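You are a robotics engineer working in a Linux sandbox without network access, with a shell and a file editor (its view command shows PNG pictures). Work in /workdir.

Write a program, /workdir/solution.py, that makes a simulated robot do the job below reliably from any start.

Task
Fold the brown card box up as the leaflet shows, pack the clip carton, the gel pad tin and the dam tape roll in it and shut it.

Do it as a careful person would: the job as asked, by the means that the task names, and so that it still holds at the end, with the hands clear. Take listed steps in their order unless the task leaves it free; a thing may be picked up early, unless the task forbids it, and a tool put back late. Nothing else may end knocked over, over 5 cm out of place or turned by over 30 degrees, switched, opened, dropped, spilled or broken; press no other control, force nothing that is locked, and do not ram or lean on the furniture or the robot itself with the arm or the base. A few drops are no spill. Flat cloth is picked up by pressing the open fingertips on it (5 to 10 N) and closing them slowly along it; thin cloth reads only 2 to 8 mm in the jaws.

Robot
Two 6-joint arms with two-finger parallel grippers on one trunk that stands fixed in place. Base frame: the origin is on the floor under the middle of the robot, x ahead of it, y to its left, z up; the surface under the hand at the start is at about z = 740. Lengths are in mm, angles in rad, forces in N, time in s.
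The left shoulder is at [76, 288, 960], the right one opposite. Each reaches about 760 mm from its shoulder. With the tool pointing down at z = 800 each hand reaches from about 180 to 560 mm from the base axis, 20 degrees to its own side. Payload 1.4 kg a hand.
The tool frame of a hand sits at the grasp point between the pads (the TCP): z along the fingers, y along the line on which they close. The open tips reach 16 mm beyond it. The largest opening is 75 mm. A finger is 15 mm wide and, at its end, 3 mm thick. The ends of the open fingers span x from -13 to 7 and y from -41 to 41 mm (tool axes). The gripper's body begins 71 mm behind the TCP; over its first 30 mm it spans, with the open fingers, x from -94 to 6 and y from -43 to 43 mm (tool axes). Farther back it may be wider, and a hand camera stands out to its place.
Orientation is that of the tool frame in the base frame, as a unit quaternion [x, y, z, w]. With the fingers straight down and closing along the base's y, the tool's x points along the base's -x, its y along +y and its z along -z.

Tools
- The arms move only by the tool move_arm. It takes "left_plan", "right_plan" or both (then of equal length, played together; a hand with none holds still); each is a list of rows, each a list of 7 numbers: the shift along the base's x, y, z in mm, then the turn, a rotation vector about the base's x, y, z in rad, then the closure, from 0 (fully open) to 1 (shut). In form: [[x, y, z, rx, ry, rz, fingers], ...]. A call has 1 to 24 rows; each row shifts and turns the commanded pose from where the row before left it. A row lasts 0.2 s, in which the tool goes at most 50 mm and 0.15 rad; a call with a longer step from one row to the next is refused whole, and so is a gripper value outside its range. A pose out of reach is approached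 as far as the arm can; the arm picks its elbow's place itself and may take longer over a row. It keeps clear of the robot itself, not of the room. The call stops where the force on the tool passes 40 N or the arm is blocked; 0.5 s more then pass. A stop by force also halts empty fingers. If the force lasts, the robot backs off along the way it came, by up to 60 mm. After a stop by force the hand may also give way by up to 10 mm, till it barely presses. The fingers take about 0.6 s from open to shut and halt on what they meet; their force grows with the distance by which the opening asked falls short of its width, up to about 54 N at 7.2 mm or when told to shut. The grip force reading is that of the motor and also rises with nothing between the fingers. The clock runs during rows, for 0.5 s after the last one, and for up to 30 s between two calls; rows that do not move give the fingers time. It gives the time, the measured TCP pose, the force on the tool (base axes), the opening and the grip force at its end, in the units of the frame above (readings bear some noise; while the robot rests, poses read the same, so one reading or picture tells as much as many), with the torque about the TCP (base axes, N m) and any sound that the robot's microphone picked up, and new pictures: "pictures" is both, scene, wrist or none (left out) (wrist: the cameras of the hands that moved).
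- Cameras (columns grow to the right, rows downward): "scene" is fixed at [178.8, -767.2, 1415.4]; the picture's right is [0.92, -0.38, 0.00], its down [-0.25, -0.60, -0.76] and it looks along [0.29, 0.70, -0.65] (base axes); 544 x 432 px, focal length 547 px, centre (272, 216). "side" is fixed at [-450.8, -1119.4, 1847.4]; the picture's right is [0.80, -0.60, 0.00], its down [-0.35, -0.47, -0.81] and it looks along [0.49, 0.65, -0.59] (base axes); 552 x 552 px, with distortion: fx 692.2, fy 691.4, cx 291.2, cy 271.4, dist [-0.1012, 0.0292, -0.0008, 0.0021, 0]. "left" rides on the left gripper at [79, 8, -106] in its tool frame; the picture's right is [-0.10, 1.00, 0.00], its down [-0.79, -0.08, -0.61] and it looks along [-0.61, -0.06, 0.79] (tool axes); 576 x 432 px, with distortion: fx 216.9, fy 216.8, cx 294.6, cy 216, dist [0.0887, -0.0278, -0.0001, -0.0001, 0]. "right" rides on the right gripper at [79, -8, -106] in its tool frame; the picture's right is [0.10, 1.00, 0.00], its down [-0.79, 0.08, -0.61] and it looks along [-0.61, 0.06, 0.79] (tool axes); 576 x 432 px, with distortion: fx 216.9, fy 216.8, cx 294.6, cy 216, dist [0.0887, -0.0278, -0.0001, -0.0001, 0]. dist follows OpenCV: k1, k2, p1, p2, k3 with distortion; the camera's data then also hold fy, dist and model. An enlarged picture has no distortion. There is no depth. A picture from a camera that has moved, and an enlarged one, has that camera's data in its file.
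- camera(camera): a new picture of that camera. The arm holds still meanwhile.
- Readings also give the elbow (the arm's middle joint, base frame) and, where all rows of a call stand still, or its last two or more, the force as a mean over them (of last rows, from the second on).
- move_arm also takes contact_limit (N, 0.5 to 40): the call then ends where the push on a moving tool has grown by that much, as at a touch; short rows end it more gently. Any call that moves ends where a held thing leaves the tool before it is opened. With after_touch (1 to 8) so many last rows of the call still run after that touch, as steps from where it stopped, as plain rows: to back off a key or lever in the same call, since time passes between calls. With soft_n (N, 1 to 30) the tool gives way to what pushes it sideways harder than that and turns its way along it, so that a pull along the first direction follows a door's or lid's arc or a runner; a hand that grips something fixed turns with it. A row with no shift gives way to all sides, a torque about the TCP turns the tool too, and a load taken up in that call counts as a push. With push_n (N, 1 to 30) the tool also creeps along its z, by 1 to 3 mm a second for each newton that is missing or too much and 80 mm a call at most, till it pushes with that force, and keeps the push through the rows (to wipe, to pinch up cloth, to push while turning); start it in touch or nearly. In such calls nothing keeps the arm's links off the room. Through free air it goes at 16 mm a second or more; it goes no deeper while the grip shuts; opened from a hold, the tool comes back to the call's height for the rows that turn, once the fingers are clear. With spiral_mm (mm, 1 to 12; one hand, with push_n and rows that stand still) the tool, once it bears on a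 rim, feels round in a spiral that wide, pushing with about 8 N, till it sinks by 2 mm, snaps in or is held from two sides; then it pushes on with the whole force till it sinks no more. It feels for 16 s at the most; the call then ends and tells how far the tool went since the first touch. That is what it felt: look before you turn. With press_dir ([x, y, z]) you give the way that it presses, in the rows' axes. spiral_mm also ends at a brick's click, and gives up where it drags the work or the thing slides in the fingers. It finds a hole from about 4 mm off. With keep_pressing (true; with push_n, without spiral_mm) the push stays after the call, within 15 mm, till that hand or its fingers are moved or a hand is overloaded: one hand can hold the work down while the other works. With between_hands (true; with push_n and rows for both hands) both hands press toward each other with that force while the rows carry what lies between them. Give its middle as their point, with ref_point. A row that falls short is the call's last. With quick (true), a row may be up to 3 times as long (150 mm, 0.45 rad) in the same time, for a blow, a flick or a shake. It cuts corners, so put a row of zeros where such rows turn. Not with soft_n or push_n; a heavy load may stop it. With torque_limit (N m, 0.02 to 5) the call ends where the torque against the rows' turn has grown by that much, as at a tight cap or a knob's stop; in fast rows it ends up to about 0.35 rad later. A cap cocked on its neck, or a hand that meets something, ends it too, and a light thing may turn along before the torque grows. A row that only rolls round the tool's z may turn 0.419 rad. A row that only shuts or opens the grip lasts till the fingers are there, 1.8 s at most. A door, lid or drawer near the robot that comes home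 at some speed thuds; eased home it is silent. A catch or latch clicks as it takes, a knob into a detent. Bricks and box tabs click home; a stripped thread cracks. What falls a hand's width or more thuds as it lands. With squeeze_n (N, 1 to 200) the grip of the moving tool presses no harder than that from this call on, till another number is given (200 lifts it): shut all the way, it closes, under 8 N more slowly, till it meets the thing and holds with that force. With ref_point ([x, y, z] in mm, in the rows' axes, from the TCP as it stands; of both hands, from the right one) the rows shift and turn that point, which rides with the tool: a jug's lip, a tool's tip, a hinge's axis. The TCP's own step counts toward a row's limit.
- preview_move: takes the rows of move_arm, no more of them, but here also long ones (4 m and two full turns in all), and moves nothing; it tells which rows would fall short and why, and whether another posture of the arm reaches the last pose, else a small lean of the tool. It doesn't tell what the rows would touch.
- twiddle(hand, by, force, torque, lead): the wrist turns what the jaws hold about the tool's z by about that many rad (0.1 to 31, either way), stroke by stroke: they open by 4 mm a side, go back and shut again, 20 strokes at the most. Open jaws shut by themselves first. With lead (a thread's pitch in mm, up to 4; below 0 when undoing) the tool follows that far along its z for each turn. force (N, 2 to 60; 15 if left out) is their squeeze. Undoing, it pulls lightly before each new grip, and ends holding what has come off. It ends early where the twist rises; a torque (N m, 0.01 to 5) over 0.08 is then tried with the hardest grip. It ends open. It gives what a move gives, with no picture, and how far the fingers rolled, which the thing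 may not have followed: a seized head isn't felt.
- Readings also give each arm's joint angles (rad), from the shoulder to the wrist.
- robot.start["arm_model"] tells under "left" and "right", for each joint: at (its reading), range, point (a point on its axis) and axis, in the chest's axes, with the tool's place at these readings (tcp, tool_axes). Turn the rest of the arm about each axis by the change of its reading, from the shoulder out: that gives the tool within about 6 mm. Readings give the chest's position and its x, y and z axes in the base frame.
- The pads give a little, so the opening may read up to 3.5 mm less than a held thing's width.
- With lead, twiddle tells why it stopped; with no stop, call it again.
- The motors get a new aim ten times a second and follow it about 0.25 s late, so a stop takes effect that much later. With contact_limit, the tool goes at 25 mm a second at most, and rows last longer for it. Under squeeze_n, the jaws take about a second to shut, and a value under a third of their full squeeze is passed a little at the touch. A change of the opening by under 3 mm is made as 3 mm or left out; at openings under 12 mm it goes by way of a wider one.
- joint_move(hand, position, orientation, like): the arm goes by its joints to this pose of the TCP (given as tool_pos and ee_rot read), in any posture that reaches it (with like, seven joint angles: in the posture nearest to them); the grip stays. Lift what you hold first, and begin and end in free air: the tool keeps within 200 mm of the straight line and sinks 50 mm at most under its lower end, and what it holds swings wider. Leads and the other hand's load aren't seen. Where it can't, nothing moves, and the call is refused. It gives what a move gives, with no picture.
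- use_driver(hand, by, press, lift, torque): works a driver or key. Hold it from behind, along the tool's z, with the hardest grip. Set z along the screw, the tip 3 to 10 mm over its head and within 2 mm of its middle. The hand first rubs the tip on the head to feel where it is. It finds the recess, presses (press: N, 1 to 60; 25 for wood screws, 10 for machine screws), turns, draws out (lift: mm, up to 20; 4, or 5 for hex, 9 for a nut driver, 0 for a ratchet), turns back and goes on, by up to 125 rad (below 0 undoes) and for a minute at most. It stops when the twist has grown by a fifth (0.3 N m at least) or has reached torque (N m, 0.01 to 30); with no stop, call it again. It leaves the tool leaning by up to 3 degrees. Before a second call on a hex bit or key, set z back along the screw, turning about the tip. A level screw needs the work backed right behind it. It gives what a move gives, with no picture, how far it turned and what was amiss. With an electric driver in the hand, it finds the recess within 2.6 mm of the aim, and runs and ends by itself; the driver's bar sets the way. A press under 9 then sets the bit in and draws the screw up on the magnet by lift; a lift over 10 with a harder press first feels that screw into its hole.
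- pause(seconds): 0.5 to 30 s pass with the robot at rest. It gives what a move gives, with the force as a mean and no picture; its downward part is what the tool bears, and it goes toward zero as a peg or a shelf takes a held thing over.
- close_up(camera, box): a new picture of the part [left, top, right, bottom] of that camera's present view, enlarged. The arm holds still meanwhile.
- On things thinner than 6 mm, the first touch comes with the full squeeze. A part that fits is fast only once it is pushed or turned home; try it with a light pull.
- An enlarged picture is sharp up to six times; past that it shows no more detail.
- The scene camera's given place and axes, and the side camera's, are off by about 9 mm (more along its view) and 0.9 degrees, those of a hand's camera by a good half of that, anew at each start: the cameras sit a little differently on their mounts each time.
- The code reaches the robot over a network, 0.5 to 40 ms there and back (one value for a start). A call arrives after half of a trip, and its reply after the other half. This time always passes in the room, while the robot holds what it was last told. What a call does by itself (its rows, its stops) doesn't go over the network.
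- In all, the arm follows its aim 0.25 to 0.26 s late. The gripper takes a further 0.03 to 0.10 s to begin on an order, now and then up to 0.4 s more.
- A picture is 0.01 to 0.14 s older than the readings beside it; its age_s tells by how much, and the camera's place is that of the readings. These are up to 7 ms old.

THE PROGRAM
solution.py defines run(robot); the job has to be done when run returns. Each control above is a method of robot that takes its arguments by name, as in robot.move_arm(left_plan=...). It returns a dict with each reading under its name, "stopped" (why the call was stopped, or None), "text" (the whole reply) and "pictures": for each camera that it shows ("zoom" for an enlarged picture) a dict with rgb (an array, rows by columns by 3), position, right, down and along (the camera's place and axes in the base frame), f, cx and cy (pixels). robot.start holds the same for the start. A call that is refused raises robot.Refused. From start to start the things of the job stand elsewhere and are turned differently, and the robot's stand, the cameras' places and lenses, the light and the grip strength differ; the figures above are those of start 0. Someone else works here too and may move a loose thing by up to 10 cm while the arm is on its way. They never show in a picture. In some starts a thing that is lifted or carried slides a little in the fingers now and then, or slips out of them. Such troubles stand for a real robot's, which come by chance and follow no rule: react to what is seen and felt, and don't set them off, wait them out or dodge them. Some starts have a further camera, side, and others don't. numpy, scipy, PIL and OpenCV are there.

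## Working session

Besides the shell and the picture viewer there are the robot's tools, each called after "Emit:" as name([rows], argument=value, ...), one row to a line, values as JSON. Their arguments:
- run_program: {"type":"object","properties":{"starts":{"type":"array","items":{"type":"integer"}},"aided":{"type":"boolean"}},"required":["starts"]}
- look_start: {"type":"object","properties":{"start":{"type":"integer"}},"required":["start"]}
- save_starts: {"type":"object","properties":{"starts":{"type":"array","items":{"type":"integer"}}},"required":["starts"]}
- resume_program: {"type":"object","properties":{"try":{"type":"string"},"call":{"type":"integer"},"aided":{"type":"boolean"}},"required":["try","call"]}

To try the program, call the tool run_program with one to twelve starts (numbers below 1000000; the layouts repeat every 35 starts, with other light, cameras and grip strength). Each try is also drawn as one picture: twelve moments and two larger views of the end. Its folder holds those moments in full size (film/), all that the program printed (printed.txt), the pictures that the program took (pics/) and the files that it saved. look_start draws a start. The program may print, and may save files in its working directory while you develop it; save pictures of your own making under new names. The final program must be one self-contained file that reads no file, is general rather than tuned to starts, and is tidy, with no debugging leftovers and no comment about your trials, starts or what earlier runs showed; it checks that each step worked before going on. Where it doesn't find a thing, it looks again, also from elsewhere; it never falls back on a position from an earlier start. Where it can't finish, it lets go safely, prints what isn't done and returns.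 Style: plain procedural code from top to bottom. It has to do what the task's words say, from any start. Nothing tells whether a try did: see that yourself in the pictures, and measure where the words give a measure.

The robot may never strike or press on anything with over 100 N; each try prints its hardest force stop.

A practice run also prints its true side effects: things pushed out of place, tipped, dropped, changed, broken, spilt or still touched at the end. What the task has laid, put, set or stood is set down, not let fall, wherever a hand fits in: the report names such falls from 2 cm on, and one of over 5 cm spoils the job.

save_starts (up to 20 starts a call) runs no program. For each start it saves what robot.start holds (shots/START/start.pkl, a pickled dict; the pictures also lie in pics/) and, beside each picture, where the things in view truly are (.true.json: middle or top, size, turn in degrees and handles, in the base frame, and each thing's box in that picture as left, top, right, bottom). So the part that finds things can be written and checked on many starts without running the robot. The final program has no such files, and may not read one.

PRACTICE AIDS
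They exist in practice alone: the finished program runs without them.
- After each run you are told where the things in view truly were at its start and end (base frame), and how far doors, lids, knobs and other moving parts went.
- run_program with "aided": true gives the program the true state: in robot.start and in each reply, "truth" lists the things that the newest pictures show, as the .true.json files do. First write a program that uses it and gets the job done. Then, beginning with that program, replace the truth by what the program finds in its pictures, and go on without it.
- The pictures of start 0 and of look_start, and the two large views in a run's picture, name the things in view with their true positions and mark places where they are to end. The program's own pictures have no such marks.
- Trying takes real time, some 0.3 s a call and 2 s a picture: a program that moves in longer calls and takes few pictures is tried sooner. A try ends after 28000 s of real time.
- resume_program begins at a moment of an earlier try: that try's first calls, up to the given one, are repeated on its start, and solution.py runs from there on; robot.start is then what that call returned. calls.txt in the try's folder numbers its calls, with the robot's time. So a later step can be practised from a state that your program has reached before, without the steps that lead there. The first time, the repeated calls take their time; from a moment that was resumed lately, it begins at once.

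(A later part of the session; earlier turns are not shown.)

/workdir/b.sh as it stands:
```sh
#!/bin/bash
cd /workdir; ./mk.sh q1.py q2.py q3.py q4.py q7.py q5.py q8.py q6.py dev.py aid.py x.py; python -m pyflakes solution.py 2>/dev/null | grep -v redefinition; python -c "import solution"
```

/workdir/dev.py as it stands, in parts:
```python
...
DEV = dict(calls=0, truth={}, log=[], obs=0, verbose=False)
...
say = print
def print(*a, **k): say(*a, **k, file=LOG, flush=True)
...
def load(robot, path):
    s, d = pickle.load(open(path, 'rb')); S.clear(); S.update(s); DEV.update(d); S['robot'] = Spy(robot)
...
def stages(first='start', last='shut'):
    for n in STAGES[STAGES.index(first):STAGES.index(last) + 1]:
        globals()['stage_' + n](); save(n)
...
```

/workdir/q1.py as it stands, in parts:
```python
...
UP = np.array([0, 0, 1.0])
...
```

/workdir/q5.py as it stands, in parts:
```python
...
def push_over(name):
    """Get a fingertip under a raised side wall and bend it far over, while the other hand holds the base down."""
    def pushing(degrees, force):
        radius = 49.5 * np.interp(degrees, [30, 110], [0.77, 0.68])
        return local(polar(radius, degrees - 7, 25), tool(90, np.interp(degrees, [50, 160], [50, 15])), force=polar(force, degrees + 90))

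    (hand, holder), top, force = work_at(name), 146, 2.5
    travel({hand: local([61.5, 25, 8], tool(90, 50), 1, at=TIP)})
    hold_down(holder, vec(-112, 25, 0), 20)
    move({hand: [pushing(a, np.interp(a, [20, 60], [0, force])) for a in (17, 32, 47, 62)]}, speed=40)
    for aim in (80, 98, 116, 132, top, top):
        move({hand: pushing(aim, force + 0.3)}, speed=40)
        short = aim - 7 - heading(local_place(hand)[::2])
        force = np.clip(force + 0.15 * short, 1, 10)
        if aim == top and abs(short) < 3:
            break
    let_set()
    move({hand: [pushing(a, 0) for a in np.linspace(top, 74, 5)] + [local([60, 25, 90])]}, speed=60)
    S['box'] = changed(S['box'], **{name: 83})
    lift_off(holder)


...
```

Emit:
run_program(starts=[12,4,8,1], aided=true)

```text
start 12: the program ran to its end; ended at 985 s after 379 calls; force stops 1, the hardest at 40 N; side effects: none; picture: runs/073_start12/film.png
truly, at the start (base frame, mm): brown card box middle [316.0, -39.0, 741.0], turned -86.0 degrees; clip carton middle [433.0, -305.0, 750.0], turned 31.0 degrees; brown card box inside top [318.0, -39.0, 743.0], turned -86.0 degrees; gel pad tin middle [323.0, -341.0, 749.0], turned -97.0 degrees; dam tape roll middle [405.0, 160.0, 749.0], turned -166.0 degrees; brown card box left side middle [308.0, 72.0, 741.0], turned to 0.0 degrees (shut 90.0, open 0.0); brown card box left front ear middle [214.0, 65.0, 741.0], turned to -0.0 degrees (shut 90.0, open 0.0); brown card box front wall middle [223.0, -46.0, 741.0], turned to -0.0 degrees (shut 90.0, open 0.0); brown card box wall top middle [195.0, -48.0, 741.0], turned to -0.0 degrees (shut 90.0, open 0.0); brown card box inner wall middle [168.0, -50.0, 741.0], turned to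 -0.0 degrees (shut 90.0, open 0.0); brown card box left back ear middle [401.0, 78.0, 741.0], turned to 0.0 degrees (shut 90.0, open 0.0); brown card box back wall middle [410.0, -33.0, 741.0], turned to -0.0 degrees (shut 90.0, open 0.0); brown card box right side middle [324.0, -150.0, 741.0], turned to 0.0 degrees (shut 90.0, open 0.0); brown card box right front ear middle [229.0, -157.0, 741.0], turned to -0.0 degrees (shut 90.0, open 0.0); brown card box left lid wing middle [494.0, 74.0, 741.0], turned to 0.0 degrees (shut 90.0, open 0.0); brown card box right back ear middle [417.0, -143.0, 741.0], turned to 0.0 degrees (shut 90.0, open 0.0)
truly, at the end (base frame, mm): brown card box middle [356.0, -6.0, 742.0], turned 0.0 degrees; clip carton middle [400.0, -411.0, 750.0], turned 31.0 degrees; brown card box inside top [356.0, -5.0, 743.0], turned 0.0 degrees; gel pad tin middle [296.0, -412.0, 749.0], turned -97.0 degrees; dam tape roll middle [398.0, 353.0, 749.0], turned -167.0 degrees; brown card box wall top middle [356.0, -106.0, 784.0], turned to 33.4 degrees (shut 90.0, open 0.0); brown card box lid flap middle [355.0, 260.0, 742.0], turned to 0.2 degrees (shut 90.0, open 0.0); brown card box inner wall middle [356.0, -84.0, 797.0], turned to 69.7 degrees (shut 90.0, open 0.0); brown card box front wall middle [356.0, -91.0, 761.0], turned to 51.8 degrees (shut 90.0, open 0.0); brown card box left front ear middle [294.0, -72.0, 770.0], turned to 90.8 degrees (shut 90.0, open 0.0); brown card box lid middle [355.0, 176.0, 742.0], turned to -0.0 degrees (shut 90.0, open 0.0); brown card box left lid wing middle [255.0, 179.0, 742.0], turned to 1.3 degrees (shut 90.0, open 0.0); brown card box right front ear middle [417.0, -75.0, 770.0], turned to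 83.7 degrees (shut 90.0, open 0.0); brown card box right lid wing middle [456.0, 179.0, 742.0], turned to 0.3 degrees (shut 90.0, open 0.0); brown card box left side middle [265.0, -7.0, 766.0], turned to 80.8 degrees (shut 90.0, open 0.0); brown card box back wall middle [356.0, 87.0, 742.0], turned to -0.0 degrees (shut 90.0, open 0.0)
truly, parts that move: brown card box left side turns from 90 (shut) to 0 (open) degrees: 0 at the start, 0 to 136 on the way, 80.8 at the end; brown card box left front ear turns from 90 (shut) to 0 (open) degrees: -0 at the start, -3.1 to 153.4 on the way, 90.8 at the end; brown card box front wall turns from 90 (shut) to 0 (open) degrees: -0 at the start, -1.5 to 91.2 on the way, 51.8 at the end; brown card box wall top turns from 90 (shut) to 0 (open) degrees: -0 at the start, -0.5 to 60.1 on the way, 33.4 at the end; brown card box inner wall turns from 90 (shut) to 0 (open) degrees: -0 at the start, -0 to 122.3 on the way, 69.7 at the end; brown card box left back ear turns from 90 (shut) to 0 (open) degrees: 0 at the start, -3.1 to 153.2 on the way, 89.9 at the end; brown card box back wall turns from 90 (shut) to 0 (open) degrees: -0 at the start, -1.2 to 0.4 on the way, -0 at the end; brown card box right side turns from 90 (shut) to 0 (open) degrees: 0 at the start, 0 to 137.9 on the way, 81.9 at the end
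GAVE UP the front wall is not folded

start 4: the program ran to its end; ended at 1004 s after 383 calls; force stops 1, the hardest at 40 N; side effects: none; picture: runs/073_start4/film.png
truly, at the start (base frame, mm): brown card box middle [457.0, 44.0, 741.0], turned -97.0 degrees; clip carton middle [474.0, -180.0, 750.0], turned 127.0 degrees; brown card box inside top [459.0, 44.0, 743.0], turned -97.0 degrees; gel pad tin middle [388.0, -222.0, 749.0], turned 89.0 degrees; dam tape roll middle [564.0, 239.0, 749.0], turned 42.0 degrees; brown card box inner wall middle [309.0, 62.0, 741.0], turned to -0.0 degrees (shut 90.0, open 0.0); brown card box wall top middle [337.0, 59.0, 741.0], turned to -0.0 degrees (shut 90.0, open 0.0); brown card box front wall middle [364.0, 56.0, 741.0], turned to -0.0 degrees (shut 90.0, open 0.0); brown card box left front ear middle [377.0, 166.0, 741.0], turned to -0.0 degrees (shut 90.0, open 0.0); brown card box left side middle [471.0, 155.0, 741.0], turned to 0.0 degrees (shut 90.0, open 0.0); brown card box right front ear middle [350.0, -54.0, 741.0], turned to -0.0 degrees (shut 90.0, open 0.0); brown card box right side middle [444.0, -66.0, 741.0], turned to 0.0 degrees (shut 90.0, open 0.0); brown card box back wall middle [551.0, 33.0, 741.0], turned to -0.0 degrees (shut 90.0, open 0.0); brown card box left back ear middle [563.0, 143.0, 741.0], turned to 0.0 degrees (shut 90.0, open 0.0); brown card box right back ear middle [537.0, -77.0, 741.0], turned to 0.0 degrees (shut 90.0, open 0.0); brown card box lid middle [638.0, 22.0, 741.0], turned to -0.0 degrees (shut 90.0, open 0.0)
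truly, at the end (base frame, mm): brown card box middle [434.0, 6.0, 741.0], turned 3.0 degrees; clip carton middle [415.0, -414.0, 750.0], turned 135.0 degrees; brown card box inside top [433.0, 8.0, 743.0], turned 3.0 degrees; gel pad tin middle [517.0, -416.0, 749.0], turned 89.0 degrees; dam tape roll middle [457.0, 347.0, 749.0], turned 42.0 degrees; brown card box lid flap middle [420.0, 272.0, 742.0], turned to 0.5 degrees (shut 90.0, open 0.0); brown card box wall top middle [439.0, -93.0, 783.0], turned to 41.7 degrees (shut 90.0, open 0.0); brown card box inner wall middle [438.0, -70.0, 796.0], turned to 65.2 degrees (shut 90.0, open 0.0); brown card box left front ear middle [375.0, -62.0, 771.0], turned to 90.5 degrees (shut 90.0, open 0.0); brown card box front wall middle [438.0, -78.0, 761.0], turned to 51.5 degrees (shut 90.0, open 0.0); brown card box lid middle [424.0, 188.0, 742.0], turned to -0.0 degrees (shut 90.0, open 0.0); brown card box left lid wing middle [324.0, 186.0, 742.0], turned to 0.2 degrees (shut 90.0, open 0.0); brown card box right front ear middle [498.0, -57.0, 770.0], turned to 88.1 degrees (shut 90.0, open 0.0); brown card box right lid wing middle [524.0, 197.0, 742.0], turned to 0.3 degrees (shut 90.0, open 0.0); brown card box left side middle [343.0, 2.0, 766.0], turned to 80.1 degrees (shut 90.0, open 0.0); brown card box back wall middle [429.0, 100.0, 742.0], turned to 0.0 degrees (shut 90.0, open 0.0)
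truly, parts that move: brown card box inner wall turns from 90 (shut) to 0 (open) degrees: -0 at the start, -0 to 111 on the way, 65.2 at the end; brown card box wall top turns from 90 (shut) to 0 (open) degrees: -0 at the start, -0.4 to 74 on the way, 41.7 at the end; brown card box front wall turns from 90 (shut) to 0 (open) degrees: -0 at the start, -2 to 91 on the way, 51.5 at the end; brown card box left front ear turns from 90 (shut) to 0 (open) degrees: -0 at the start, -1.9 to 152.9 on the way, 90.5 at the end; brown card box left side turns from 90 (shut) to 0 (open) degrees: 0 at the start, 0 to 135.3 on the way, 80.1 at the end; brown card box right front ear turns from 90 (shut) to 0 (open) degrees: -0 at the start, -7.8 to 151 on the way, 88.1 at the end; brown card box right side turns from 90 (shut) to 0 (open) degrees: 0 at the start, -0.1 to 138.3 on the way, 82.2 at the end; brown card box back wall turns from 90 (shut) to 0 (open) degrees: -0 at the start, -12.4 to 0.7 on the way, 0 at the end
GAVE UP the front wall is not folded

start 8: the program ran to its end; ended at 1338 s after 483 calls; force stops 0; side effects: none; picture: runs/073_start8/film.png
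truly, at the start (base frame, mm): brown card box middle [404.0, 41.0, 741.0], turned -71.0 degrees; clip carton middle [456.0, -155.0, 750.0], turned -144.0 degrees; brown card box inside top [405.0, 42.0, 743.0], turned -71.0 degrees; gel pad tin middle [574.0, -188.0, 749.0], turned -108.0 degrees; dam tape roll middle [463.0, 340.0, 749.0], turned 59.0 degrees; brown card box right front ear middle [350.0, -95.0, 741.0], turned to -0.0 degrees (shut 90.0, open 0.0); brown card box left front ear middle [278.0, 115.0, 741.0], turned to -0.0 degrees (shut 90.0, open 0.0); brown card box left side middle [367.0, 146.0, 741.0], turned to -0.0 degrees (shut 90.0, open 0.0); brown card box inner wall middle [263.0, -7.0, 741.0], turned to 0.0 degrees (shut 90.0, open 0.0); brown card box wall top middle [289.0, 2.0, 741.0], turned to -0.0 degrees (shut 90.0, open 0.0); brown card box front wall middle [315.0, 11.0, 741.0], turned to -0.0 degrees (shut 90.0, open 0.0); brown card box right side middle [440.0, -64.0, 741.0], turned to -0.0 degrees (shut 90.0, open 0.0); brown card box left back ear middle [456.0, 177.0, 741.0], turned to 0.0 degrees (shut 90.0, open 0.0); brown card box back wall middle [492.0, 72.0, 741.0], turned to -0.0 degrees (shut 90.0, open 0.0); brown card box right back ear middle [528.0, -33.0, 741.0], turned to 0.0 degrees (shut 90.0, open 0.0); brown card box left lid wing middle [546.0, 197.0, 741.0], turned to 0.0 degrees (shut 90.0, open 0.0)
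truly, at the end (base frame, mm): brown card box middle [378.0, -41.0, 741.0], turned -1.0 degrees; clip carton middle [423.0, -39.0, 753.0], turned -90.0 degrees; brown card box inside top [378.0, -39.0, 743.0], turned -1.0 degrees; gel pad tin middle [363.0, -17.0, 752.0], turned -142.0 degrees; dam tape roll middle [329.0, -58.0, 752.0], turned 60.0 degrees; brown card box left front ear middle [319.0, -106.0, 766.0], turned to 89.6 degrees (shut 90.0, open 0.0); brown card box wall top middle [377.0, -107.0, 791.0], turned to 89.2 degrees (shut 90.0, open 0.0); brown card box front wall middle [377.0, -110.0, 766.0], turned to 89.4 degrees (shut 90.0, open 0.0); brown card box lid flap middle [377.0, -98.0, 776.0], turned to 88.8 degrees (shut 90.0, open 0.0); brown card box inner wall middle [377.0, -103.0, 766.0], turned to 90.0 degrees (shut 90.0, open 0.0); brown card box right front ear middle [434.0, -107.0, 766.0], turned to 89.6 degrees (shut 90.0, open 0.0); brown card box left side middle [291.0, -39.0, 766.0], turned to 89.9 degrees (shut 90.0, open 0.0); brown card box left lid wing middle [295.0, -36.0, 775.0], turned to 88.6 degrees (shut 90.0, open 0.0); brown card box lid middle [378.0, -33.0, 793.0], turned to 90.4 degrees (shut 90.0, open 0.0); brown card box left back ear middle [320.0, 26.0, 766.0], turned to 89.4 degrees (shut 90.0, open 0.0); brown card box back wall middle [379.0, 30.0, 766.0], turned to 87.2 degrees (shut 90.0, open 0.0)
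truly, parts that move: brown card box right front ear turns from 90 (shut) to 0 (open) degrees: -0 at the start, -6.2 to 151.9 on the way, 89.6 at the end; brown card box left front ear turns from 90 (shut) to 0 (open) degrees: -0 at the start, -5.1 to 152.7 on the way, 89.6 at the end; brown card box left side turns from 90 (shut) to 0 (open) degrees: -0 at the start, -0 to 137 on the way, 89.9 at the end; brown card box inner wall turns from 90 (shut) to 0 (open) degrees: 0 at the start, 0 to 109.4 on the way, 90 at the end; brown card box wall top turns from 90 (shut) to 0 (open) degrees: -0 at the start, -0.4 to 98.4 on the way, 89.2 at the end; brown card box front wall turns from 90 (shut) to 0 (open) degrees: -0 at the start, -18.6 to 91.4 on the way, 89.4 at the end; brown card box right side turns from 90 (shut) to 0 (open) degrees: -0 at the start, -0.1 to 137.5 on the way, 89.3 at the end; brown card box left back ear turns from 90 (shut) to 0 (open) degrees: 0 at the start, -5.1 to 152.4 on the way, 89.4 at the end

start 1: the program ran to its end; ended at 1521 s after 553 calls; force stops 0; side effects: none; picture: runs/073_start1/film.png
truly, at the start (base frame, mm): brown card box middle [490.0, -55.0, 741.0], turned 110.0 degrees; clip carton middle [336.0, -298.0, 750.0], turned 6.0 degrees; brown card box inside top [488.0, -56.0, 743.0], turned 110.0 degrees; gel pad tin middle [553.0, -365.0, 749.0], turned -60.0 degrees; dam tape roll middle [309.0, 32.0, 749.0], turned 104.0 degrees; brown card box left lid wing middle [349.0, -212.0, 741.0], turned to 0.0 degrees (shut 90.0, open 0.0); brown card box lid flap middle [239.0, -145.0, 741.0], turned to 0.0 degrees (shut 90.0, open 0.0); brown card box lid middle [318.0, -117.0, 741.0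], turned to -0.0 degrees (shut 90.0, open 0.0); brown card box left back ear middle [440.0, -191.0, 741.0], turned to 0.0 degrees (shut 90.0, open 0.0); brown card box back wall middle [402.0, -87.0, 741.0], turned to -0.0 degrees (shut 90.0, open 0.0); brown card box right lid wing middle [281.0, -23.0, 741.0], turned to 0.0 degrees (shut 90.0, open 0.0); brown card box left side middle [527.0, -160.0, 741.0], turned to -0.0 degrees (shut 90.0, open 0.0); brown card box right back ear middle [365.0, 18.0, 741.0], turned to 0.0 degrees (shut 90.0, open 0.0); brown card box right side middle [452.0, 50.0, 741.0], turned to -0.0 degrees (shut 90.0, open 0.0); brown card box left front ear middle [617.0, -127.0, 741.0], turned to -0.0 degrees (shut 90.0, open 0.0); brown card box front wall middle [578.0, -23.0, 741.0], turned to -0.0 degrees (shut 90.0, open 0.0)
truly, at the end (base frame, mm): brown card box middle [382.0, -29.0, 741.0], turned 0.0 degrees; clip carton middle [425.0, -30.0, 753.0], turned 90.0 degrees; gel pad tin middle [371.0, -4.0, 752.0], turned -16.0 degrees; dam tape roll middle [334.0, -46.0, 752.0], turned 100.0 degrees; brown card box left front ear middle [325.0, -94.0, 766.0], turned to 89.6 degrees (shut 90.0, open 0.0); brown card box wall top middle [382.0, -95.0, 791.0], turned to 87.4 degrees (shut 90.0, open 0.0); brown card box front wall middle [382.0, -98.0, 766.0], turned to 89.4 degrees (shut 90.0, open 0.0); brown card box inner wall middle [382.0, -91.0, 767.0], turned to 91.8 degrees (shut 90.0, open 0.0); brown card box lid flap middle [382.0, -87.0, 774.0], turned to 88.2 degrees (shut 90.0, open 0.0); brown card box right front ear middle [439.0, -95.0, 766.0], turned to 89.6 degrees (shut 90.0, open 0.0); brown card box left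 back ear middle [324.0, 37.0, 766.0], turned to 89.5 degrees (shut 90.0, open 0.0); brown card box left side middle [296.0, -28.0, 766.0], turned to 90.7 degrees (shut 90.0, open 0.0); brown card box left lid wing middle [300.0, -25.0, 774.0], turned to 89.3 degrees (shut 90.0, open 0.0); brown card box back wall middle [383.0, 41.0, 766.0], turned to 87.3 degrees (shut 90.0, open 0.0); brown card box lid middle [382.0, -22.0, 792.0], turned to 91.2 degrees (shut 90.0, open 0.0); brown card box right lid wing middle [465.0, -26.0, 774.0], turned to 88.7 degrees (shut 90.0, open 0.0)
truly, parts that move: brown card box left lid wing turns from 90 (shut) to 0 (open) degrees: 0 at the start, -0.2 to 151.1 on the way, 89.3 at the end; brown card box lid flap turns from 90 (shut) to 0 (open) degrees: 0 at the start, -12.5 to 117.2 on the way, 88.2 at the end; brown card box lid turns from 90 (shut) to 0 (open) degrees: -0 at the start, -1.2 to 91.4 on the way, 91.2 at the end; brown card box left back ear turns from 90 (shut) to 0 (open) degrees: 0 at the start, -3.7 to 152.9 on the way, 89.5 at the end; brown card box back wall turns from 90 (shut) to 0 (open) degrees: -0 at the start, -14.2 to 90.5 on the way, 87.3 at the end; brown card box right lid wing turns from 90 (shut) to 0 (open) degrees: 0 at the start, 0 to 150.6 on the way, 88.7 at the end; brown card box left side turns from 90 (shut) to 0 (open) degrees: -0 at the start, -0 to 136.3 on the way, 90.7 at the end; brown card box right back ear turns from 90 (shut) to 0 (open) degrees: 0 at the start, -7.1 to 152.2 on the way, 89.4 at the end
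```

```bash
cd /workdir && cat runs/073_start8/log.txt; echo ======; cat runs/073_start1/log.txt
```

```text
off [-1.4  1.2  0. ] 0.26 scene [ 6.8 12.  -4.6] [-0.2  0.3 -0.4] views 12
edge 224 box [array([402.4,  42.6, -70.8])]
  found #1 +0 carton [ 456.5 -155.   740.    35. ] err 2 -1 -1; tin [ 575.  -187.5  740.     0. ] err 2 -1 0; roll [461.5 338.5 740.    0. ] err -0 -3 0
> 19 set_aside clip carton t 85
  hover #2 0.97 carton [ 455.5 -155.   740.    36. ] err 1 -1 0
   grasp [(44.2, 15.0)]
  found #3 +0 carton [ 400. -413.  740.   30.] err 1 -2 0; tin [ 575.  -187.5  740.     0. ] err 2 -1 0; roll [462. 339. 740.   0.] err 0 -2 0
> 32 set_aside gel pad tin t 117
  hover #4 0.72 tin [ 579.  -121.5  740.     0. ] err -1 1 0
Drawing back: the right hand does not reach [ 576. -166.  835.]
   STOP 38 back_off:707 None ['right hand out of reach, approached as far as the arm can: row 11 (row 11: joint 4 at its end (1 is at the shoulder); short by 15.0 mm and 0.0 rad)']
  found #5 +0 carton [ 401.5 -413.   740.    30. ] err 3 -2 0; tin [ 581.  -123.5  740.     0. ] err 1 -1 0; roll [462.  341.5 740.    0. ] err 0 0 0
> 41 set_aside gel pad tin t 144
  hover #6 0.82 tin [ 582. -124.  740.    0.] err 2 -1 0
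   grasp [(49.7, 9.1)]
  found #7 +0 carton [ 401. -413.  740.   30.] err 2 -2 0; tin [ 508.5 -411.   740.     0. ] err 3 -2 0; roll [461.5 341.  740.    0. ] err -0 -0 0
  seen #8 0.90 402 43 -70.8  | err -0.4 0.2 0.3 
> 59 slide_blank [320.   0. -90.] t 191
  seen #9 0.90 340 4 -92.4  | err 0.4 -0.6 0.1 
> 70 slide_blank [320.   0. -90.] t 216
  seen #10 0.86 320 3 -91.5  | err 0.2 -0.5 -0.1 
off [-1.7  1.1  0. ] -0.09 scene [ 7.7 14.1 -4.7] [-0.3  0.4 -0.5] views 18
CHECKPOINT start call 95 t 284.1 real 382
> 95 pry_up left side t 284
  seen #11 0.83 319 4 -91.2 ls=16 | err -0.1 0.0 0.2 
> 108 push_over left side t 317
  seen #12 0.83 321 5 -91.2 ls=81 | err 0.2 0.2 0.1 
> 125 pry_up right side t 362
  seen #13 0.79 320 5 -91.7 rs=17 | err 0.3 0.3 -0.0 
> 135 push_over right side t 394
  seen #14 0.82 322 4 -91.7 rs=82 | err 0.2 -0.2 0.2 
CHECKPOINT sides call 152 t 439.4 real 575
> 152 shift_by_side [358.   0.   0.] t 439
  seen #15 0.87 356 -3 -1.4  | err 1.4 -0.2 0.0 
> 159 fold_ear left back ear t 464
  seen #16 0.89 356 -3 -1.3 lbe=89 | err 1.2 0.0 0.2 
> 176 fold_ear right back ear t 514
  seen #17 0.88 346 -4 3.0 rs=77 rbe=83 | err 0.9 -0.3 0.1 
> 194 fold_ear right back ear t 568
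  seen #18 0.89 345 -4 3.3 rs=79 rbe=90 | err 0.8 -0.3 0.0 
> 209 fold_ear left front ear t 616
  seen #19 0.89 345 -4 3.2 lfe=93 | err 0.9 -0.4 0.0 
> 227 fold_ear right front ear t 667
  seen #20 0.88 334 -2 -2.5 rs=75 rfe=82 | err 0.7 -0.3 0.4 
> 246 shift_by_side [358.   0.   0.] t 722
  seen #21 0.89 358 1 -0.0  | err 1.2 -0.5 0.3 
> 254 fold_ear right front ear t 745
  seen #22 0.89 358 0 -0.4 rs=80 rfe=91 | err 1.0 -0.0 0.4 
CHECKPOINT ears call 271 t 794.2 real 1033
> 271 pry_up inner wall t 794
  seen #23 0.91 360 -1 -1.2 iw=15 | err 0.9 0.2 0.0 
> 281 roll_front front wall t 826
   STOP 300 roll_front:1238 stopped in row 4 (right hand): the held thing left the tool; the commanded pose is now the measured one []
   STOP 301 roll_front:1238 stopped in row 5 (right hand): the held thing left the tool; the commanded pose is now the measured one []
  seen #24 0.81 361 3 0.3 fw=89 wt=78 iw=101 rs=89 ls=90 lfe=90 | err 1.3 -0.5 0.3 
> 312 press_tabs wall top t 888
   SOUND 320 press_tabs:1256 heard: click, click
  seen #25 0.76 361 3 0.3 wt=90 iw=90 | err 0.8 -0.5 0.1 
CHECKPOINT front call 326 t 917.8 real 1185
> 326 raise_back back wall t 918
  seen #26 0.81 362 2 0.2 b=44 bw=44 | err 1.3 -0.8 0.2 
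> 338 hold_front [ 440. -150.    5.] t 957
  seen #27 0.62 437 -130 6.2 b=0 | err 0.2 5.5 -0.1 bw:44(39)
> 347 fold_wing left lid wing t 979
  seen #28 0.41 440 -116 7.1 llw=96 | err -0.9 23.5 0.2 bw:46(39) llw:96(89)
  seen #29 0.80 441 -140 5.6 bw=38 llw=89 | err 0.6 -1.5 -0.5 
> 369 hold_front [ 400. -120.   20.] t 1043
  seen #30 0.67 403 -124 18.3  | err 1.3 0.4 -0.2 
> 377 fold_wing right lid wing t 1060
  seen #31 0.64 402 -123 18.1 bw=35 rlw=89 | err 1.7 0.4 -0.1 
> 390 shift_by_front [375. -30.   0.] t 1100
  seen #32 0.69 377 -29 -0.0  | err 0.2 -0.3 -0.0 
> 394 fold_flap lid flap t 1113
  seen #33 0.69 377 -34 -0.3 lf=66 | err 0.6 -0.9 -0.3 
CHECKPOINT back call 403 t 1144.2 real 1477
  found #34 +1 carton [ 402. -412.  740.   32.] err 4 -1 2
> 404 carry clip carton t 1152
  hover #35 0.98 carton [ 400.5 -412.   740.    30. ] err 2 -1 0
   grasp [(46.0, 12.8)]
  seen #36 0.67 376 -35 -0.4  | err -0.2 -1.9 -0.2 
  found #37 +0 carton [422.5 -31.  743.   90. ] err 1 1 0
  found #38 +1 tin [ 507.5 -411.   740.     0. ] err 2 -2 0
> 422 carry gel pad tin t 1196
  hover #39 0.85 tin [ 508.5 -408.   740.     0. ] err 3 1 0
   grasp [(49.9, 11.0)]
  seen #40 0.71 376 -35 -0.4  | err -0.2 -1.6 -0.2 
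  found #41 +0 tin [362.5  -9.5 743.    0. ] err 1 0 0
  found #42 +1 roll [461.5 340.  740.    0. ] err 0 -1 0
> 442 carry dam tape roll t 1239
  hover #43 0.94 roll [463.5 339.5 740.    0. ] err 2 -2 0
   grasp [(49.0, 10.3)]
  seen #44 0.72 376 -34 -0.3  | err -0.0 -0.7 -0.3 
  found #45 +0 roll [328.5 -50.5 743.    0. ] err 0 -1 0
CHECKPOINT pack call 457 t 1272.4 real 1614
> 457 shut_lid lid t 1272
  seen #46 0.77 377 -40 -0.7 bw=86 lid=90 lf=90 | err 1.1 0.0 0.2 
CHECKPOINT shut call 483 t 1337.6 real 1670
======
off [-0.3  1.3  0. ] 0.19 scene [-5.2 11.5 22.3] [ 0.1 -0.2 -1.3] views 12
edge 172 box [array([489.7, -53.6, 109.9])]
  found #1 +0 carton [ 336. -299.  740.    5.] err 0 -2 -1; tin [ 554.5 -365.5  740.     0. ] err 2 -2 0; roll [307.5  33.5 740.    0. ] err -1 0 0
> 23 set_aside clip carton t 95
  hover #2 0.97 carton [ 337. -298.  740.    6.] err 1 -1 0
   grasp [(44.4, 10.6)]
  found #3 +0 carton [ 403.5 -409.   740.     0. ] err 2 -2 0; tin [ 554.5 -365.5  740.     0. ] err 2 -2 0; roll [307.5  33.5 740.    0. ] err -1 0 0
> 37 set_aside gel pad tin t 126
  hover #4 0.83 tin [ 555.  -361.5  740.     0. ] err 2 2 0
   grasp [(49.7, 13.1)]
  found #5 +0 carton [ 403.5 -409.   740.     1. ] err 2 -2 1; tin [ 508.5 -413.5  740.     0. ] err 2 -3 0; roll [307.5  33.5 740.    0. ] err -1 0 0
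> 54 set_aside dam tape roll t 164
  hover #6 0.95 roll [307.   31.5 740.    0. ] err -2 -2 0
   grasp [(49.0, 10.0)]
  found #7 +0 carton [ 403.5 -409.   740.     0. ] err 2 -2 0; tin [ 508. -413.  740.    0.] err 1 -2 0; roll [402.  351.5 740.    0. ] err -3 1 0
  seen #8 0.91 490 -54 109.8  | err 0.2 -0.4 0.1 
> 73 slide_blank [320.   0. -90.] t 210
  seen #9 0.05 357 28 -132.7  | err -40.2 -48.2 35.2 
  seen #10 0.88 396 78 -167.6  | err -0.9 0.9 0.3 
> 88 slide_blank [320.   0. -90.] t 251
  seen #11 0.08 328 -11 -86.4  | err -13.7 -88.5 34.9 
  seen #12 0.91 341 79 -121.1  | err -0.9 0.9 0.1 
> 102 slide_blank [320.   0. -90.] t 289
  seen #13 0.92 333 23 -96.1  | err -0.3 0.1 0.1 
> 113 slide_blank [320.   0. -90.] t 314
  seen #14 0.92 322 8 -93.0  | err 0.1 -0.0 -0.1 
off [-2.1  1.7  0. ] -0.03 scene [-3.6 10.7 23.7] [ 0.2 -0.  -1.3] views 18
CHECKPOINT start call 138 t 381.6 real 506
> 138 pry_up left side t 382
  seen #15 0.87 321 9 -92.8 ls=16 | err 0.1 0.1 0.3 
> 151 push_over left side t 414
  seen #16 0.88 323 10 -92.9 ls=81 | err 0.9 -0.1 0.2 
> 168 pry_up right side t 460
  seen #17 0.87 323 8 -93.0 rs=17 | err 0.8 0.4 -0.0 
> 181 push_over right side t 496
  seen #18 0.87 323 8 -93.0 rs=82 | err 0.5 0.2 0.3 
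CHECKPOINT sides call 198 t 541.1 real 701
> 198 shift_by_side [358.   0.   0.] t 541
  seen #19 0.82 356 -4 -1.7  | err 0.9 0.0 0.0 
> 205 fold_ear left back ear t 566
  seen #20 0.84 355 -4 -1.3 lbe=90 | err 1.1 -0.3 0.2 
> 223 fold_ear right back ear t 617
  seen #21 0.84 343 -5 4.2 rs=77 rbe=83 | err 1.1 0.0 0.1 
> 241 fold_ear right back ear t 670
  seen #22 0.89 329 -10 10.1 rs=67 | err 0.7 -0.3 0.4 
> 256 shift_by_side [358.   0.   0.] t 719
  seen #23 0.85 356 -0 0.5  | err 0.4 0.2 0.2 
> 264 fold_ear right back ear t 743
  seen #24 0.82 355 -0 0.9 rs=75 rbe=90 | err 1.1 -0.1 -0.0 fw:0(-7)
> 281 fold_ear left front ear t 793
  seen #25 0.80 355 -1 0.6 lfe=93 | err 0.6 -0.8 0.3 fw:0(-4)
> 297 fold_ear right front ear t 842
  seen #26 0.80 345 0 -4.8 rfe=82 | err 0.6 -0.3 0.2 fw:0(-6)
> 314 fold_ear right front ear t 895
  seen #27 0.83 342 1 -6.0 rs=79 rfe=87 | err 1.0 -0.1 0.2 
CHECKPOINT ears call 330 t 944.2 real 1214
> 330 shift_by_side [365.   0.   0.] t 944
  seen #28 0.86 362 -1 0.2  | err 0.1 0.2 0.2 
> 338 pry_up inner wall t 968
  seen #29 0.79 362 -5 0.1 iw=18 | err -0.0 -1.4 0.1 wt:0(4) iw:18(13)
> 351 roll_front front wall t 1002
  seen #30 0.85 358 -0 1.1 fw=89 wt=78 iw=101 rs=89 rfe=90 ls=92 lfe=90 | err 1.0 -0.1 0.3 
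> 380 press_tabs wall top t 1062
   SOUND 388 press_tabs:1256 heard: click, click
  seen #31 0.84 358 -1 1.0 wt=90 iw=90 | err 0.6 -0.4 0.2 
CHECKPOINT front call 394 t 1091.6 real 1374
> 394 raise_back back wall t 1092
  seen #32 0.82 358 -1 1.1 b=43 bw=43 | err 1.1 -0.2 0.1 
> 406 hold_front [ 440. -150.    5.] t 1131
  seen #33 0.43 440 -138 5.8 b=0 bw=49 | err 0.7 -1.7 0.3 bw:49(39)
  seen #34 0.88 440 -138 4.9 bw=39 | err 0.4 -1.2 -0.0 
> 422 hold_front [ 440. -150.    5.] t 1173
  seen #35 0.81 439 -141 6.0  | err 0.9 -2.6 0.1 
> 429 fold_wing left lid wing t 1189
  seen #36 0.82 439 -144 6.0 llw=90 | err 2.1 -0.6 -0.1 
> 442 hold_front [ 400. -120.   20.] t 1231
  seen #37 0.76 407 -124 17.2  | err 1.7 0.0 -0.0 
> 445 fold_wing right lid wing t 1237
  seen #38 0.82 407 -122 17.1 bw=34 rlw=90 | err 2.4 0.3 0.1 
> 460 shift_by_front [375. -30.   0.] t 1280
  seen #39 0.88 380 -29 0.2  | err 0.7 -0.6 0.2 
> 464 fold_flap lid flap t 1293
  seen #40 0.84 380 -27 0.5 lf=65 | err 0.3 0.0 0.2 
CHECKPOINT back call 475 t 1326.7 real 1662
  found #41 +1 carton [ 402.5 -408.5  740.     0. ] err 3 -2 0
> 476 carry clip carton t 1335
  hover #42 0.97 carton [ 403.5 -408.5  740.     0. ] err 4 -2 0
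   grasp [(45.6, 14.0)]
  seen #43 0.86 382 -28 0.4  | err 1.0 -0.7 -0.0 
  found #44 +0 carton [424.5 -28.5 743.   91. ] err 1 -0 0
  found #45 +1 tin [ 507.  -412.5  740.     0. ] err 2 -2 0
> 492 carry gel pad tin t 1377
  hover #46 0.84 tin [ 507.  -414.5  740.     0. ] err 2 -4 0
   grasp [(50.0, 10.4)]
  seen #47 0.85 381 -28 0.4  | err 0.6 -0.8 0.2 
  found #48 +0 tin [371.  -4. 743.   0.] err 1 -1 0
  found #49 +1 roll [402.5 349.5 740.    0. ] err -0 -1 0
> 510 carry dam tape roll t 1419
  hover #50 0.96 roll [403.  349.5 740.    0. ] err 0 -1 0
   grasp [(51.1, 9.5)]
  seen #51 0.86 380 -27 0.3  | err -0.1 -0.1 0.1 
  found #52 +0 roll [333.5 -45.  743.    0. ] err 1 -1 0
CHECKPOINT pack call 527 t 1455.1 real 1753
> 527 shut_lid lid t 1455
  seen #53 0.85 381 -28 -0.4 bw=87 lid=89 lf=90 | err 1.0 -0.2 -0.1 
CHECKPOINT shut call 553 t 1521.2 real 1802
```

```bash
cd /workdir && sed -n '/CHECKPOINT ears/,$p' runs/073_start12/log.txt; echo ======; cat runs/073_start4/log.txt
```

```text
CHECKPOINT ears call 233 t 661.0 real 868
> 233 shift_by_side [365.   0.   0.] t 661
  seen #19 0.82 354 0 -0.8  | err 0.3 1.5 -0.2 
> 241 pry_up inner wall t 685
  seen #20 0.87 356 -3 -1.5 iw=8 | err 0.9 1.3 -0.5 
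> 253 pry_up inner wall t 718
  seen #21 0.85 356 -1 -1.8 iw=21 | err 0.3 -0.0 -0.6 
> 266 roll_front front wall t 753
   STOP 286 roll_front:1238 stopped in row 4 (right hand): the held thing left the tool; the commanded pose is now the measured one []
  seen #22 0.79 359 1 -0.9 fw=50 wt=33 iw=72 rs=84 rfe=90 | err 1.8 0.6 0.0 rfe:90(84)
> 296 roll_front front wall t 815
   STOP 316 roll_front:1240 stopped in row 3 (right hand): the force on the tool passed its limit at 40 N (the readings are from after the stop); the commanded pose is now the measured one []
Drawing back: a move was cut short (stopped in row 3 (right hand): the force on the tool passed its limit at 40 N (the readings are from after the stop); the commanded pose is now the measured one)
  seen #23 0.87 356 -8 -1.1  | err 1.4 0.6 -0.3 rfe:90(84)
> 323 roll_front front wall t 867
  seen #24 0.65 358 -7 0.1 rs=85 ls=90 | err 2.9 0.3 0.3 rfe:90(84) ls:90(81)
> 350 roll_front front wall t 925
  seen #25 0.66 361 -6 0.5  | err 3.0 -0.2 0.3 rfe:90(84) ls:90(81)
GAVE UP the front wall is not folded
======
off [-6.   4.8  0. ] 0.6 scene [-1.3  7.4 -3.8] [-0.   0.1  0.5] views 12
edge 320 box [array([451.4,  48.9, -96.5])]
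  found #1 +0 carton [ 470.5 -176.5  740.   128. ] err 2 -1 1; tin [ 384.5 -219.5  740.     0. ] err 2 -2 0; roll [557.5 245.  740.    0. ] err -1 1 0
> 22 set_aside clip carton t 87
  hover #2 0.98 carton [ 470. -174.  740.  128.] err 2 1 1
   grasp [(44.3, 12.1)]
  found #3 +0 carton [ 416. -408.  740.  135.] err 7 1 0; tin [ 384.5 -219.5  740.     0. ] err 2 -2 0; roll [557. 245. 740.   0.] err -1 1 0
> 39 set_aside gel pad tin t 125
  hover #4 0.89 tin [ 387.  -216.5  740.     0. ] err 5 1 0
   grasp [(50.0, 9.9)]
  found #5 +0 carton [ 415.  -411.5  740.   135. ] err 6 -2 0; tin [ 515.  -412.5  740.     0. ] err 4 -1 0; roll [557. 245. 740.   0.] err -1 1 0
> 53 set_aside dam tape roll t 157
  hover #6 0.79 roll [557.5 242.  740.    0. ] err -1 -2 0
   grasp [(49.3, 9.0)]
  found #7 +0 carton [ 416. -411.  740.  135.] err 7 -2 0; tin [ 515.  -412.5  740.     0. ] err 4 -1 0; roll [448.  351.5 740.    0. ] err -3 -0 0
  seen #8 0.84 451 51 -96.4  | err 0.0 1.6 0.6 
> 71 slide_blank [320.   0. -90.] t 202
  seen #9 0.91 326 5 -90.1  | err 1.0 0.1 0.5 
off [-5.2  4.9  0. ] 0.77 scene [-0.2  9.1 -4. ] [-0.1  0.1  0.7] views 18
CHECKPOINT start call 94 t 268.1 real 359
> 94 pry_up left side t 268
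  seen #10 0.90 326 10 -89.1 ls=19 | err 0.4 1.0 0.5 
> 107 push_over left side t 301
  seen #11 0.88 328 10 -89.3 ls=81 | err 0.8 0.9 0.6 
> 123 pry_up right side t 345
  seen #12 0.88 329 11 -89.6 rs=17 | err 0.7 1.0 0.5 
> 135 push_over right side t 380
  seen #13 0.80 329 10 -89.6 rs=82 | err 0.8 0.8 0.5 
CHECKPOINT sides call 152 t 425.0 real 553
> 152 shift_by_side [358.   0.   0.] t 425
  seen #14 0.86 357 2 -1.2  | err 0.5 0.2 0.6 
> 159 fold_ear left back ear t 450
  seen #15 0.85 357 2 -0.9 lbe=90 | err 0.8 0.4 0.8 
> 177 fold_ear right back ear t 500
  seen #16 0.84 352 1 1.7 rbe=88 | err 0.8 0.4 0.5 
> 196 fold_ear left front ear t 555
  seen #17 0.85 352 1 1.5 lfe=89 | err 0.8 0.9 0.3 
> 214 fold_ear right front ear t 606
  seen #18 0.84 343 3 -3.4 rs=78 rfe=83 | err 0.9 0.6 0.7 
> 231 fold_ear right front ear t 658
  seen #19 0.81 342 3 -3.6 rs=81 rfe=90 | err 1.0 0.5 0.8 
CHECKPOINT ears call 248 t 709.2 real 905
> 248 shift_by_side [415.   0.   0.] t 709
  seen #20 0.87 414 -2 0.9  | err 0.3 2.0 0.7 
> 256 pry_up inner wall t 733
  seen #21 0.85 414 -5 0.9 iw=15 | err 0.7 -0.0 0.6 
> 269 roll_front front wall t 767
   STOP 288 roll_front:1238 stopped in row 3 (right hand): the held thing left the tool; the commanded pose is now the measured one []
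   STOP 293 roll_front:1243 stopped in row 4 (right hand): the force on the tool passed its limit at 40 N (the readings are from after the stop); the commanded pose is now the measured one []
Drawing back: a move was cut short (stopped in row 4 (right hand): the force on the tool passed its limit at 40 N (the readings are from after the stop); the commanded pose is now the measured one)
  seen #22 0.86 416 9 1.7 fw=50 wt=33 iw=72 | err 1.2 2.1 0.8 wt:33(41) iw:72(65) rs:83(87) ls:81(87) lbe:90(81)
> 300 roll_front front wall t 830
  seen #23 0.85 418 11 2.6  | err 1.0 1.6 0.5 wt:33(42) iw:72(65) lbe:90(81)
> 329 roll_front front wall t 889
  seen #24 0.84 422 13 2.7  | err 1.0 1.8 0.7 wt:33(42) iw:72(65) lbe:90(81)
> 358 roll_front front wall t 949
  seen #25 0.86 429 13 3.6  | err 0.7 2.0 0.8 wt:33(42) iw:72(65) lbe:90(81)
GAVE UP the front wall is not folded
```

```bash
cd /workdir && grep -n "^>" runs/073_start12/log.txt | head -20; sed -i 's/(hand, holder), top, force = work_at(name), 146, 2.5/(hand, holder), top, force = work_at(name), 160, 2.5/; s/for aim in (80, 98, 116, 132, top, top):/for aim in (80, 100, 120, 136, 150, top, top):/; s/np.linspace(top, 74, 5)/np.linspace(top, 80, 5)/; s/changed(S\[.box.\], \*\*{name: 83})/changed(S["box"], **{name: 89})/' q5.py; sed -i "s/S\[\"box\"\]/S['box']/" q5.py; grep -n "top" q5.py | head; ls runs/073_start12 | head -30
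```

```text
4:> 20 set_aside clip carton t 87
8:> 35 set_aside gel pad tin t 121
12:> 52 set_aside dam tape roll t 157
17:> 69 slide_blank [320.   0. -90.] t 200
21:> 94 pry_up left side t 267
23:> 107 push_over left side t 299
25:> 124 pry_up right side t 344
27:> 137 push_over right side t 380
30:> 154 shift_by_side [358.   0.   0.] t 425
32:> 161 fold_ear left back ear t 450
34:> 179 fold_ear right back ear t 500
36:> 198 fold_ear left front ear t 555
38:> 214 fold_ear right front ear t 605
41:> 233 shift_by_side [365.   0.   0.] t 661
43:> 241 pry_up inner wall t 685
45:> 253 pry_up inner wall t 718
47:> 266 roll_front front wall t 753
50:> 296 roll_front front wall t 815
54:> 323 roll_front front wall t 867
56:> 350 roll_front front wall t 925
183:    (hand, holder), top, force = work_at(name), 160, 2.5
187:    for aim in (80, 100, 120, 136, 150, top, top):
191:        if aim == top and abs(short) < 3:
194:    move({hand: [pushing(a, 0) for a in np.linspace(top, 80, 5)] + [local([60, 25, 90])]}, speed=60)
203:    box, side, point, now, top, options = S['box'], PANELS[name][0], vec(119 * s, 112 * end, 0), angle(name), 153 if s < 0 else 163, []
212:                poses = [turned(degrees, R) for degrees in np.linspace(now + first, top, 10)]
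223:    move({hand: [way(*turned(degrees, R)) for degrees in np.linspace(top, 94, 5)[1:]]}, turn=0.6)
232:    The inner finger first draws along the inner wall as it presses, so that the wall's top bends.
233:    It then eases the front wall off the free side, which the top can so press upright by its ear."""
265:    S['box'] = changed(S['box'], front_wall=90, wall_top=78, inner_wall=101, left_side=90, right_side=90, left_front_ear=90, right_front_ear=90)
calls.txt
ck_107.pkl
ck_124.pkl
ck_137.pkl
ck_154.pkl
ck_161.pkl
ck_179.pkl
ck_198.pkl
ck_20.pkl
ck_214.pkl
ck_233.pkl
ck_241.pkl
ck_253.pkl
ck_266.pkl
ck_296.pkl
ck_323.pkl
ck_35.pkl
ck_350.pkl
ck_52.pkl
ck_69.pkl
ck_94.pkl
ck_ears.pkl
ck_sides.pkl
ck_start.pkl
film
film.png
log.txt
obs_001.pkl
obs_002.pkl
obs_003.pkl
```

```bash
cd /workdir && cat > x.py <<'E'
def run(robot):
    load(robot,'/workdir/runs/073_start12/ck_107.pkl'); DEV['verbose']=['push_over','fold_ear','roll_front']
    try: stages('sides','front')
    except (Trouble, robot.Refused) as e: print('GAVE UP', e); say('GAVE UP', e)
E
./b.sh
```

```text
(no output)
```

Emit:
resume_program(try="073_start12", call=107, aided=true)

```text
start 12: the program ran to its end; ended at 991 s after 271 calls; force stops 0; side effects: none; picture: runs/074_start12/film.png
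truly, at the start (base frame, mm): brown card box middle [316.0, -39.0, 741.0], turned -86.0 degrees; clip carton middle [433.0, -305.0, 750.0], turned 31.0 degrees; brown card box inside top [318.0, -39.0, 743.0], turned -86.0 degrees; gel pad tin middle [323.0, -341.0, 749.0], turned -97.0 degrees; dam tape roll middle [405.0, 160.0, 749.0], turned -166.0 degrees; brown card box left side middle [308.0, 72.0, 741.0], turned to 0.0 degrees (shut 90.0, open 0.0); brown card box left front ear middle [214.0, 65.0, 741.0], turned to -0.0 degrees (shut 90.0, open 0.0); brown card box front wall middle [223.0, -46.0, 741.0], turned to -0.0 degrees (shut 90.0, open 0.0); brown card box wall top middle [195.0, -48.0, 741.0], turned to -0.0 degrees (shut 90.0, open 0.0); brown card box inner wall middle [168.0, -50.0, 741.0], turned to -0.0 degrees (shut 90.0, open 0.0); brown card box left back ear middle [401.0, 78.0, 741.0], turned to 0.0 degrees (shut 90.0, open 0.0); brown card box back wall middle [410.0, -33.0, 741.0], turned to -0.0 degrees (shut 90.0, open 0.0); brown card box right side middle [324.0, -150.0, 741.0], turned to 0.0 degrees (shut 90.0, open 0.0); brown card box right front ear middle [229.0, -157.0, 741.0], turned to -0.0 degrees (shut 90.0, open 0.0); brown card box left lid wing middle [494.0, 74.0, 741.0], turned to 0.0 degrees (shut 90.0, open 0.0); brown card box right back ear middle [417.0, -143.0, 741.0], turned to 0.0 degrees (shut 90.0, open 0.0)
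truly, at the end (base frame, mm): brown card box middle [366.0, -1.0, 741.0], turned 0.0 degrees; clip carton middle [400.0, -411.0, 750.0], turned 31.0 degrees; brown card box inside top [366.0, 1.0, 743.0], turned 0.0 degrees; gel pad tin middle [296.0, -412.0, 749.0], turned -97.0 degrees; dam tape roll middle [398.0, 353.0, 749.0], turned -167.0 degrees; brown card box wall top middle [367.0, -101.0, 783.0], turned to 32.5 degrees (shut 90.0, open 0.0); brown card box lid flap middle [364.0, 265.0, 742.0], turned to 0.2 degrees (shut 90.0, open 0.0); brown card box inner wall middle [366.0, -79.0, 795.0], turned to 75.0 degrees (shut 90.0, open 0.0); brown card box front wall middle [366.0, -86.0, 761.0], turned to 50.6 degrees (shut 90.0, open 0.0); brown card box left front ear middle [307.0, -67.0, 768.0], turned to 90.7 degrees (shut 90.0, open 0.0); brown card box lid middle [364.0, 181.0, 742.0], turned to -0.1 degrees (shut 90.0, open 0.0); brown card box left lid wing middle [264.0, 184.0, 742.0], turned to 1.1 degrees (shut 90.0, open 0.0); brown card box right front ear middle [425.0, -68.0, 768.0], turned to 85.3 degrees (shut 90.0, open 0.0); brown card box right lid wing middle [465.0, 185.0, 742.0], turned to 0.3 degrees (shut 90.0, open 0.0); brown card box left side middle [277.0, -2.0, 766.0], turned to 85.8 degrees (shut 90.0, open 0.0); brown card box back wall middle [365.0, 93.0, 742.0], turned to 0.1 degrees (shut 90.0, open 0.0)
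truly, parts that move: brown card box left side turns from 90 (shut) to 0 (open) degrees: 0 at the start, 0 to 143.8 on the way, 85.8 at the end; brown card box left front ear turns from 90 (shut) to 0 (open) degrees: -0 at the start, -21.4 to 153.1 on the way, 90.7 at the end; brown card box front wall turns from 90 (shut) to 0 (open) degrees: -0 at the start, -2.5 to 90.6 on the way, 50.6 at the end; brown card box wall top turns from 90 (shut) to 0 (open) degrees: -0 at the start, -0.8 to 60 on the way, 32.5 at the end; brown card box inner wall turns from 90 (shut) to 0 (open) degrees: -0 at the start, -0 to 128.2 on the way, 75 at the end; brown card box left back ear turns from 90 (shut) to 0 (open) degrees: 0 at the start, -21.3 to 153 on the way, 89.9 at the end; brown card box back wall turns from 90 (shut) to 0 (open) degrees: -0 at the start, -0.7 to 0.9 on the way, 0.1 at the end; brown card box right side turns from 90 (shut) to 0 (open) degrees: 0 at the start, 0 to 145.1 on the way, 86.6 at the end
GAVE UP the front wall is not folded
```

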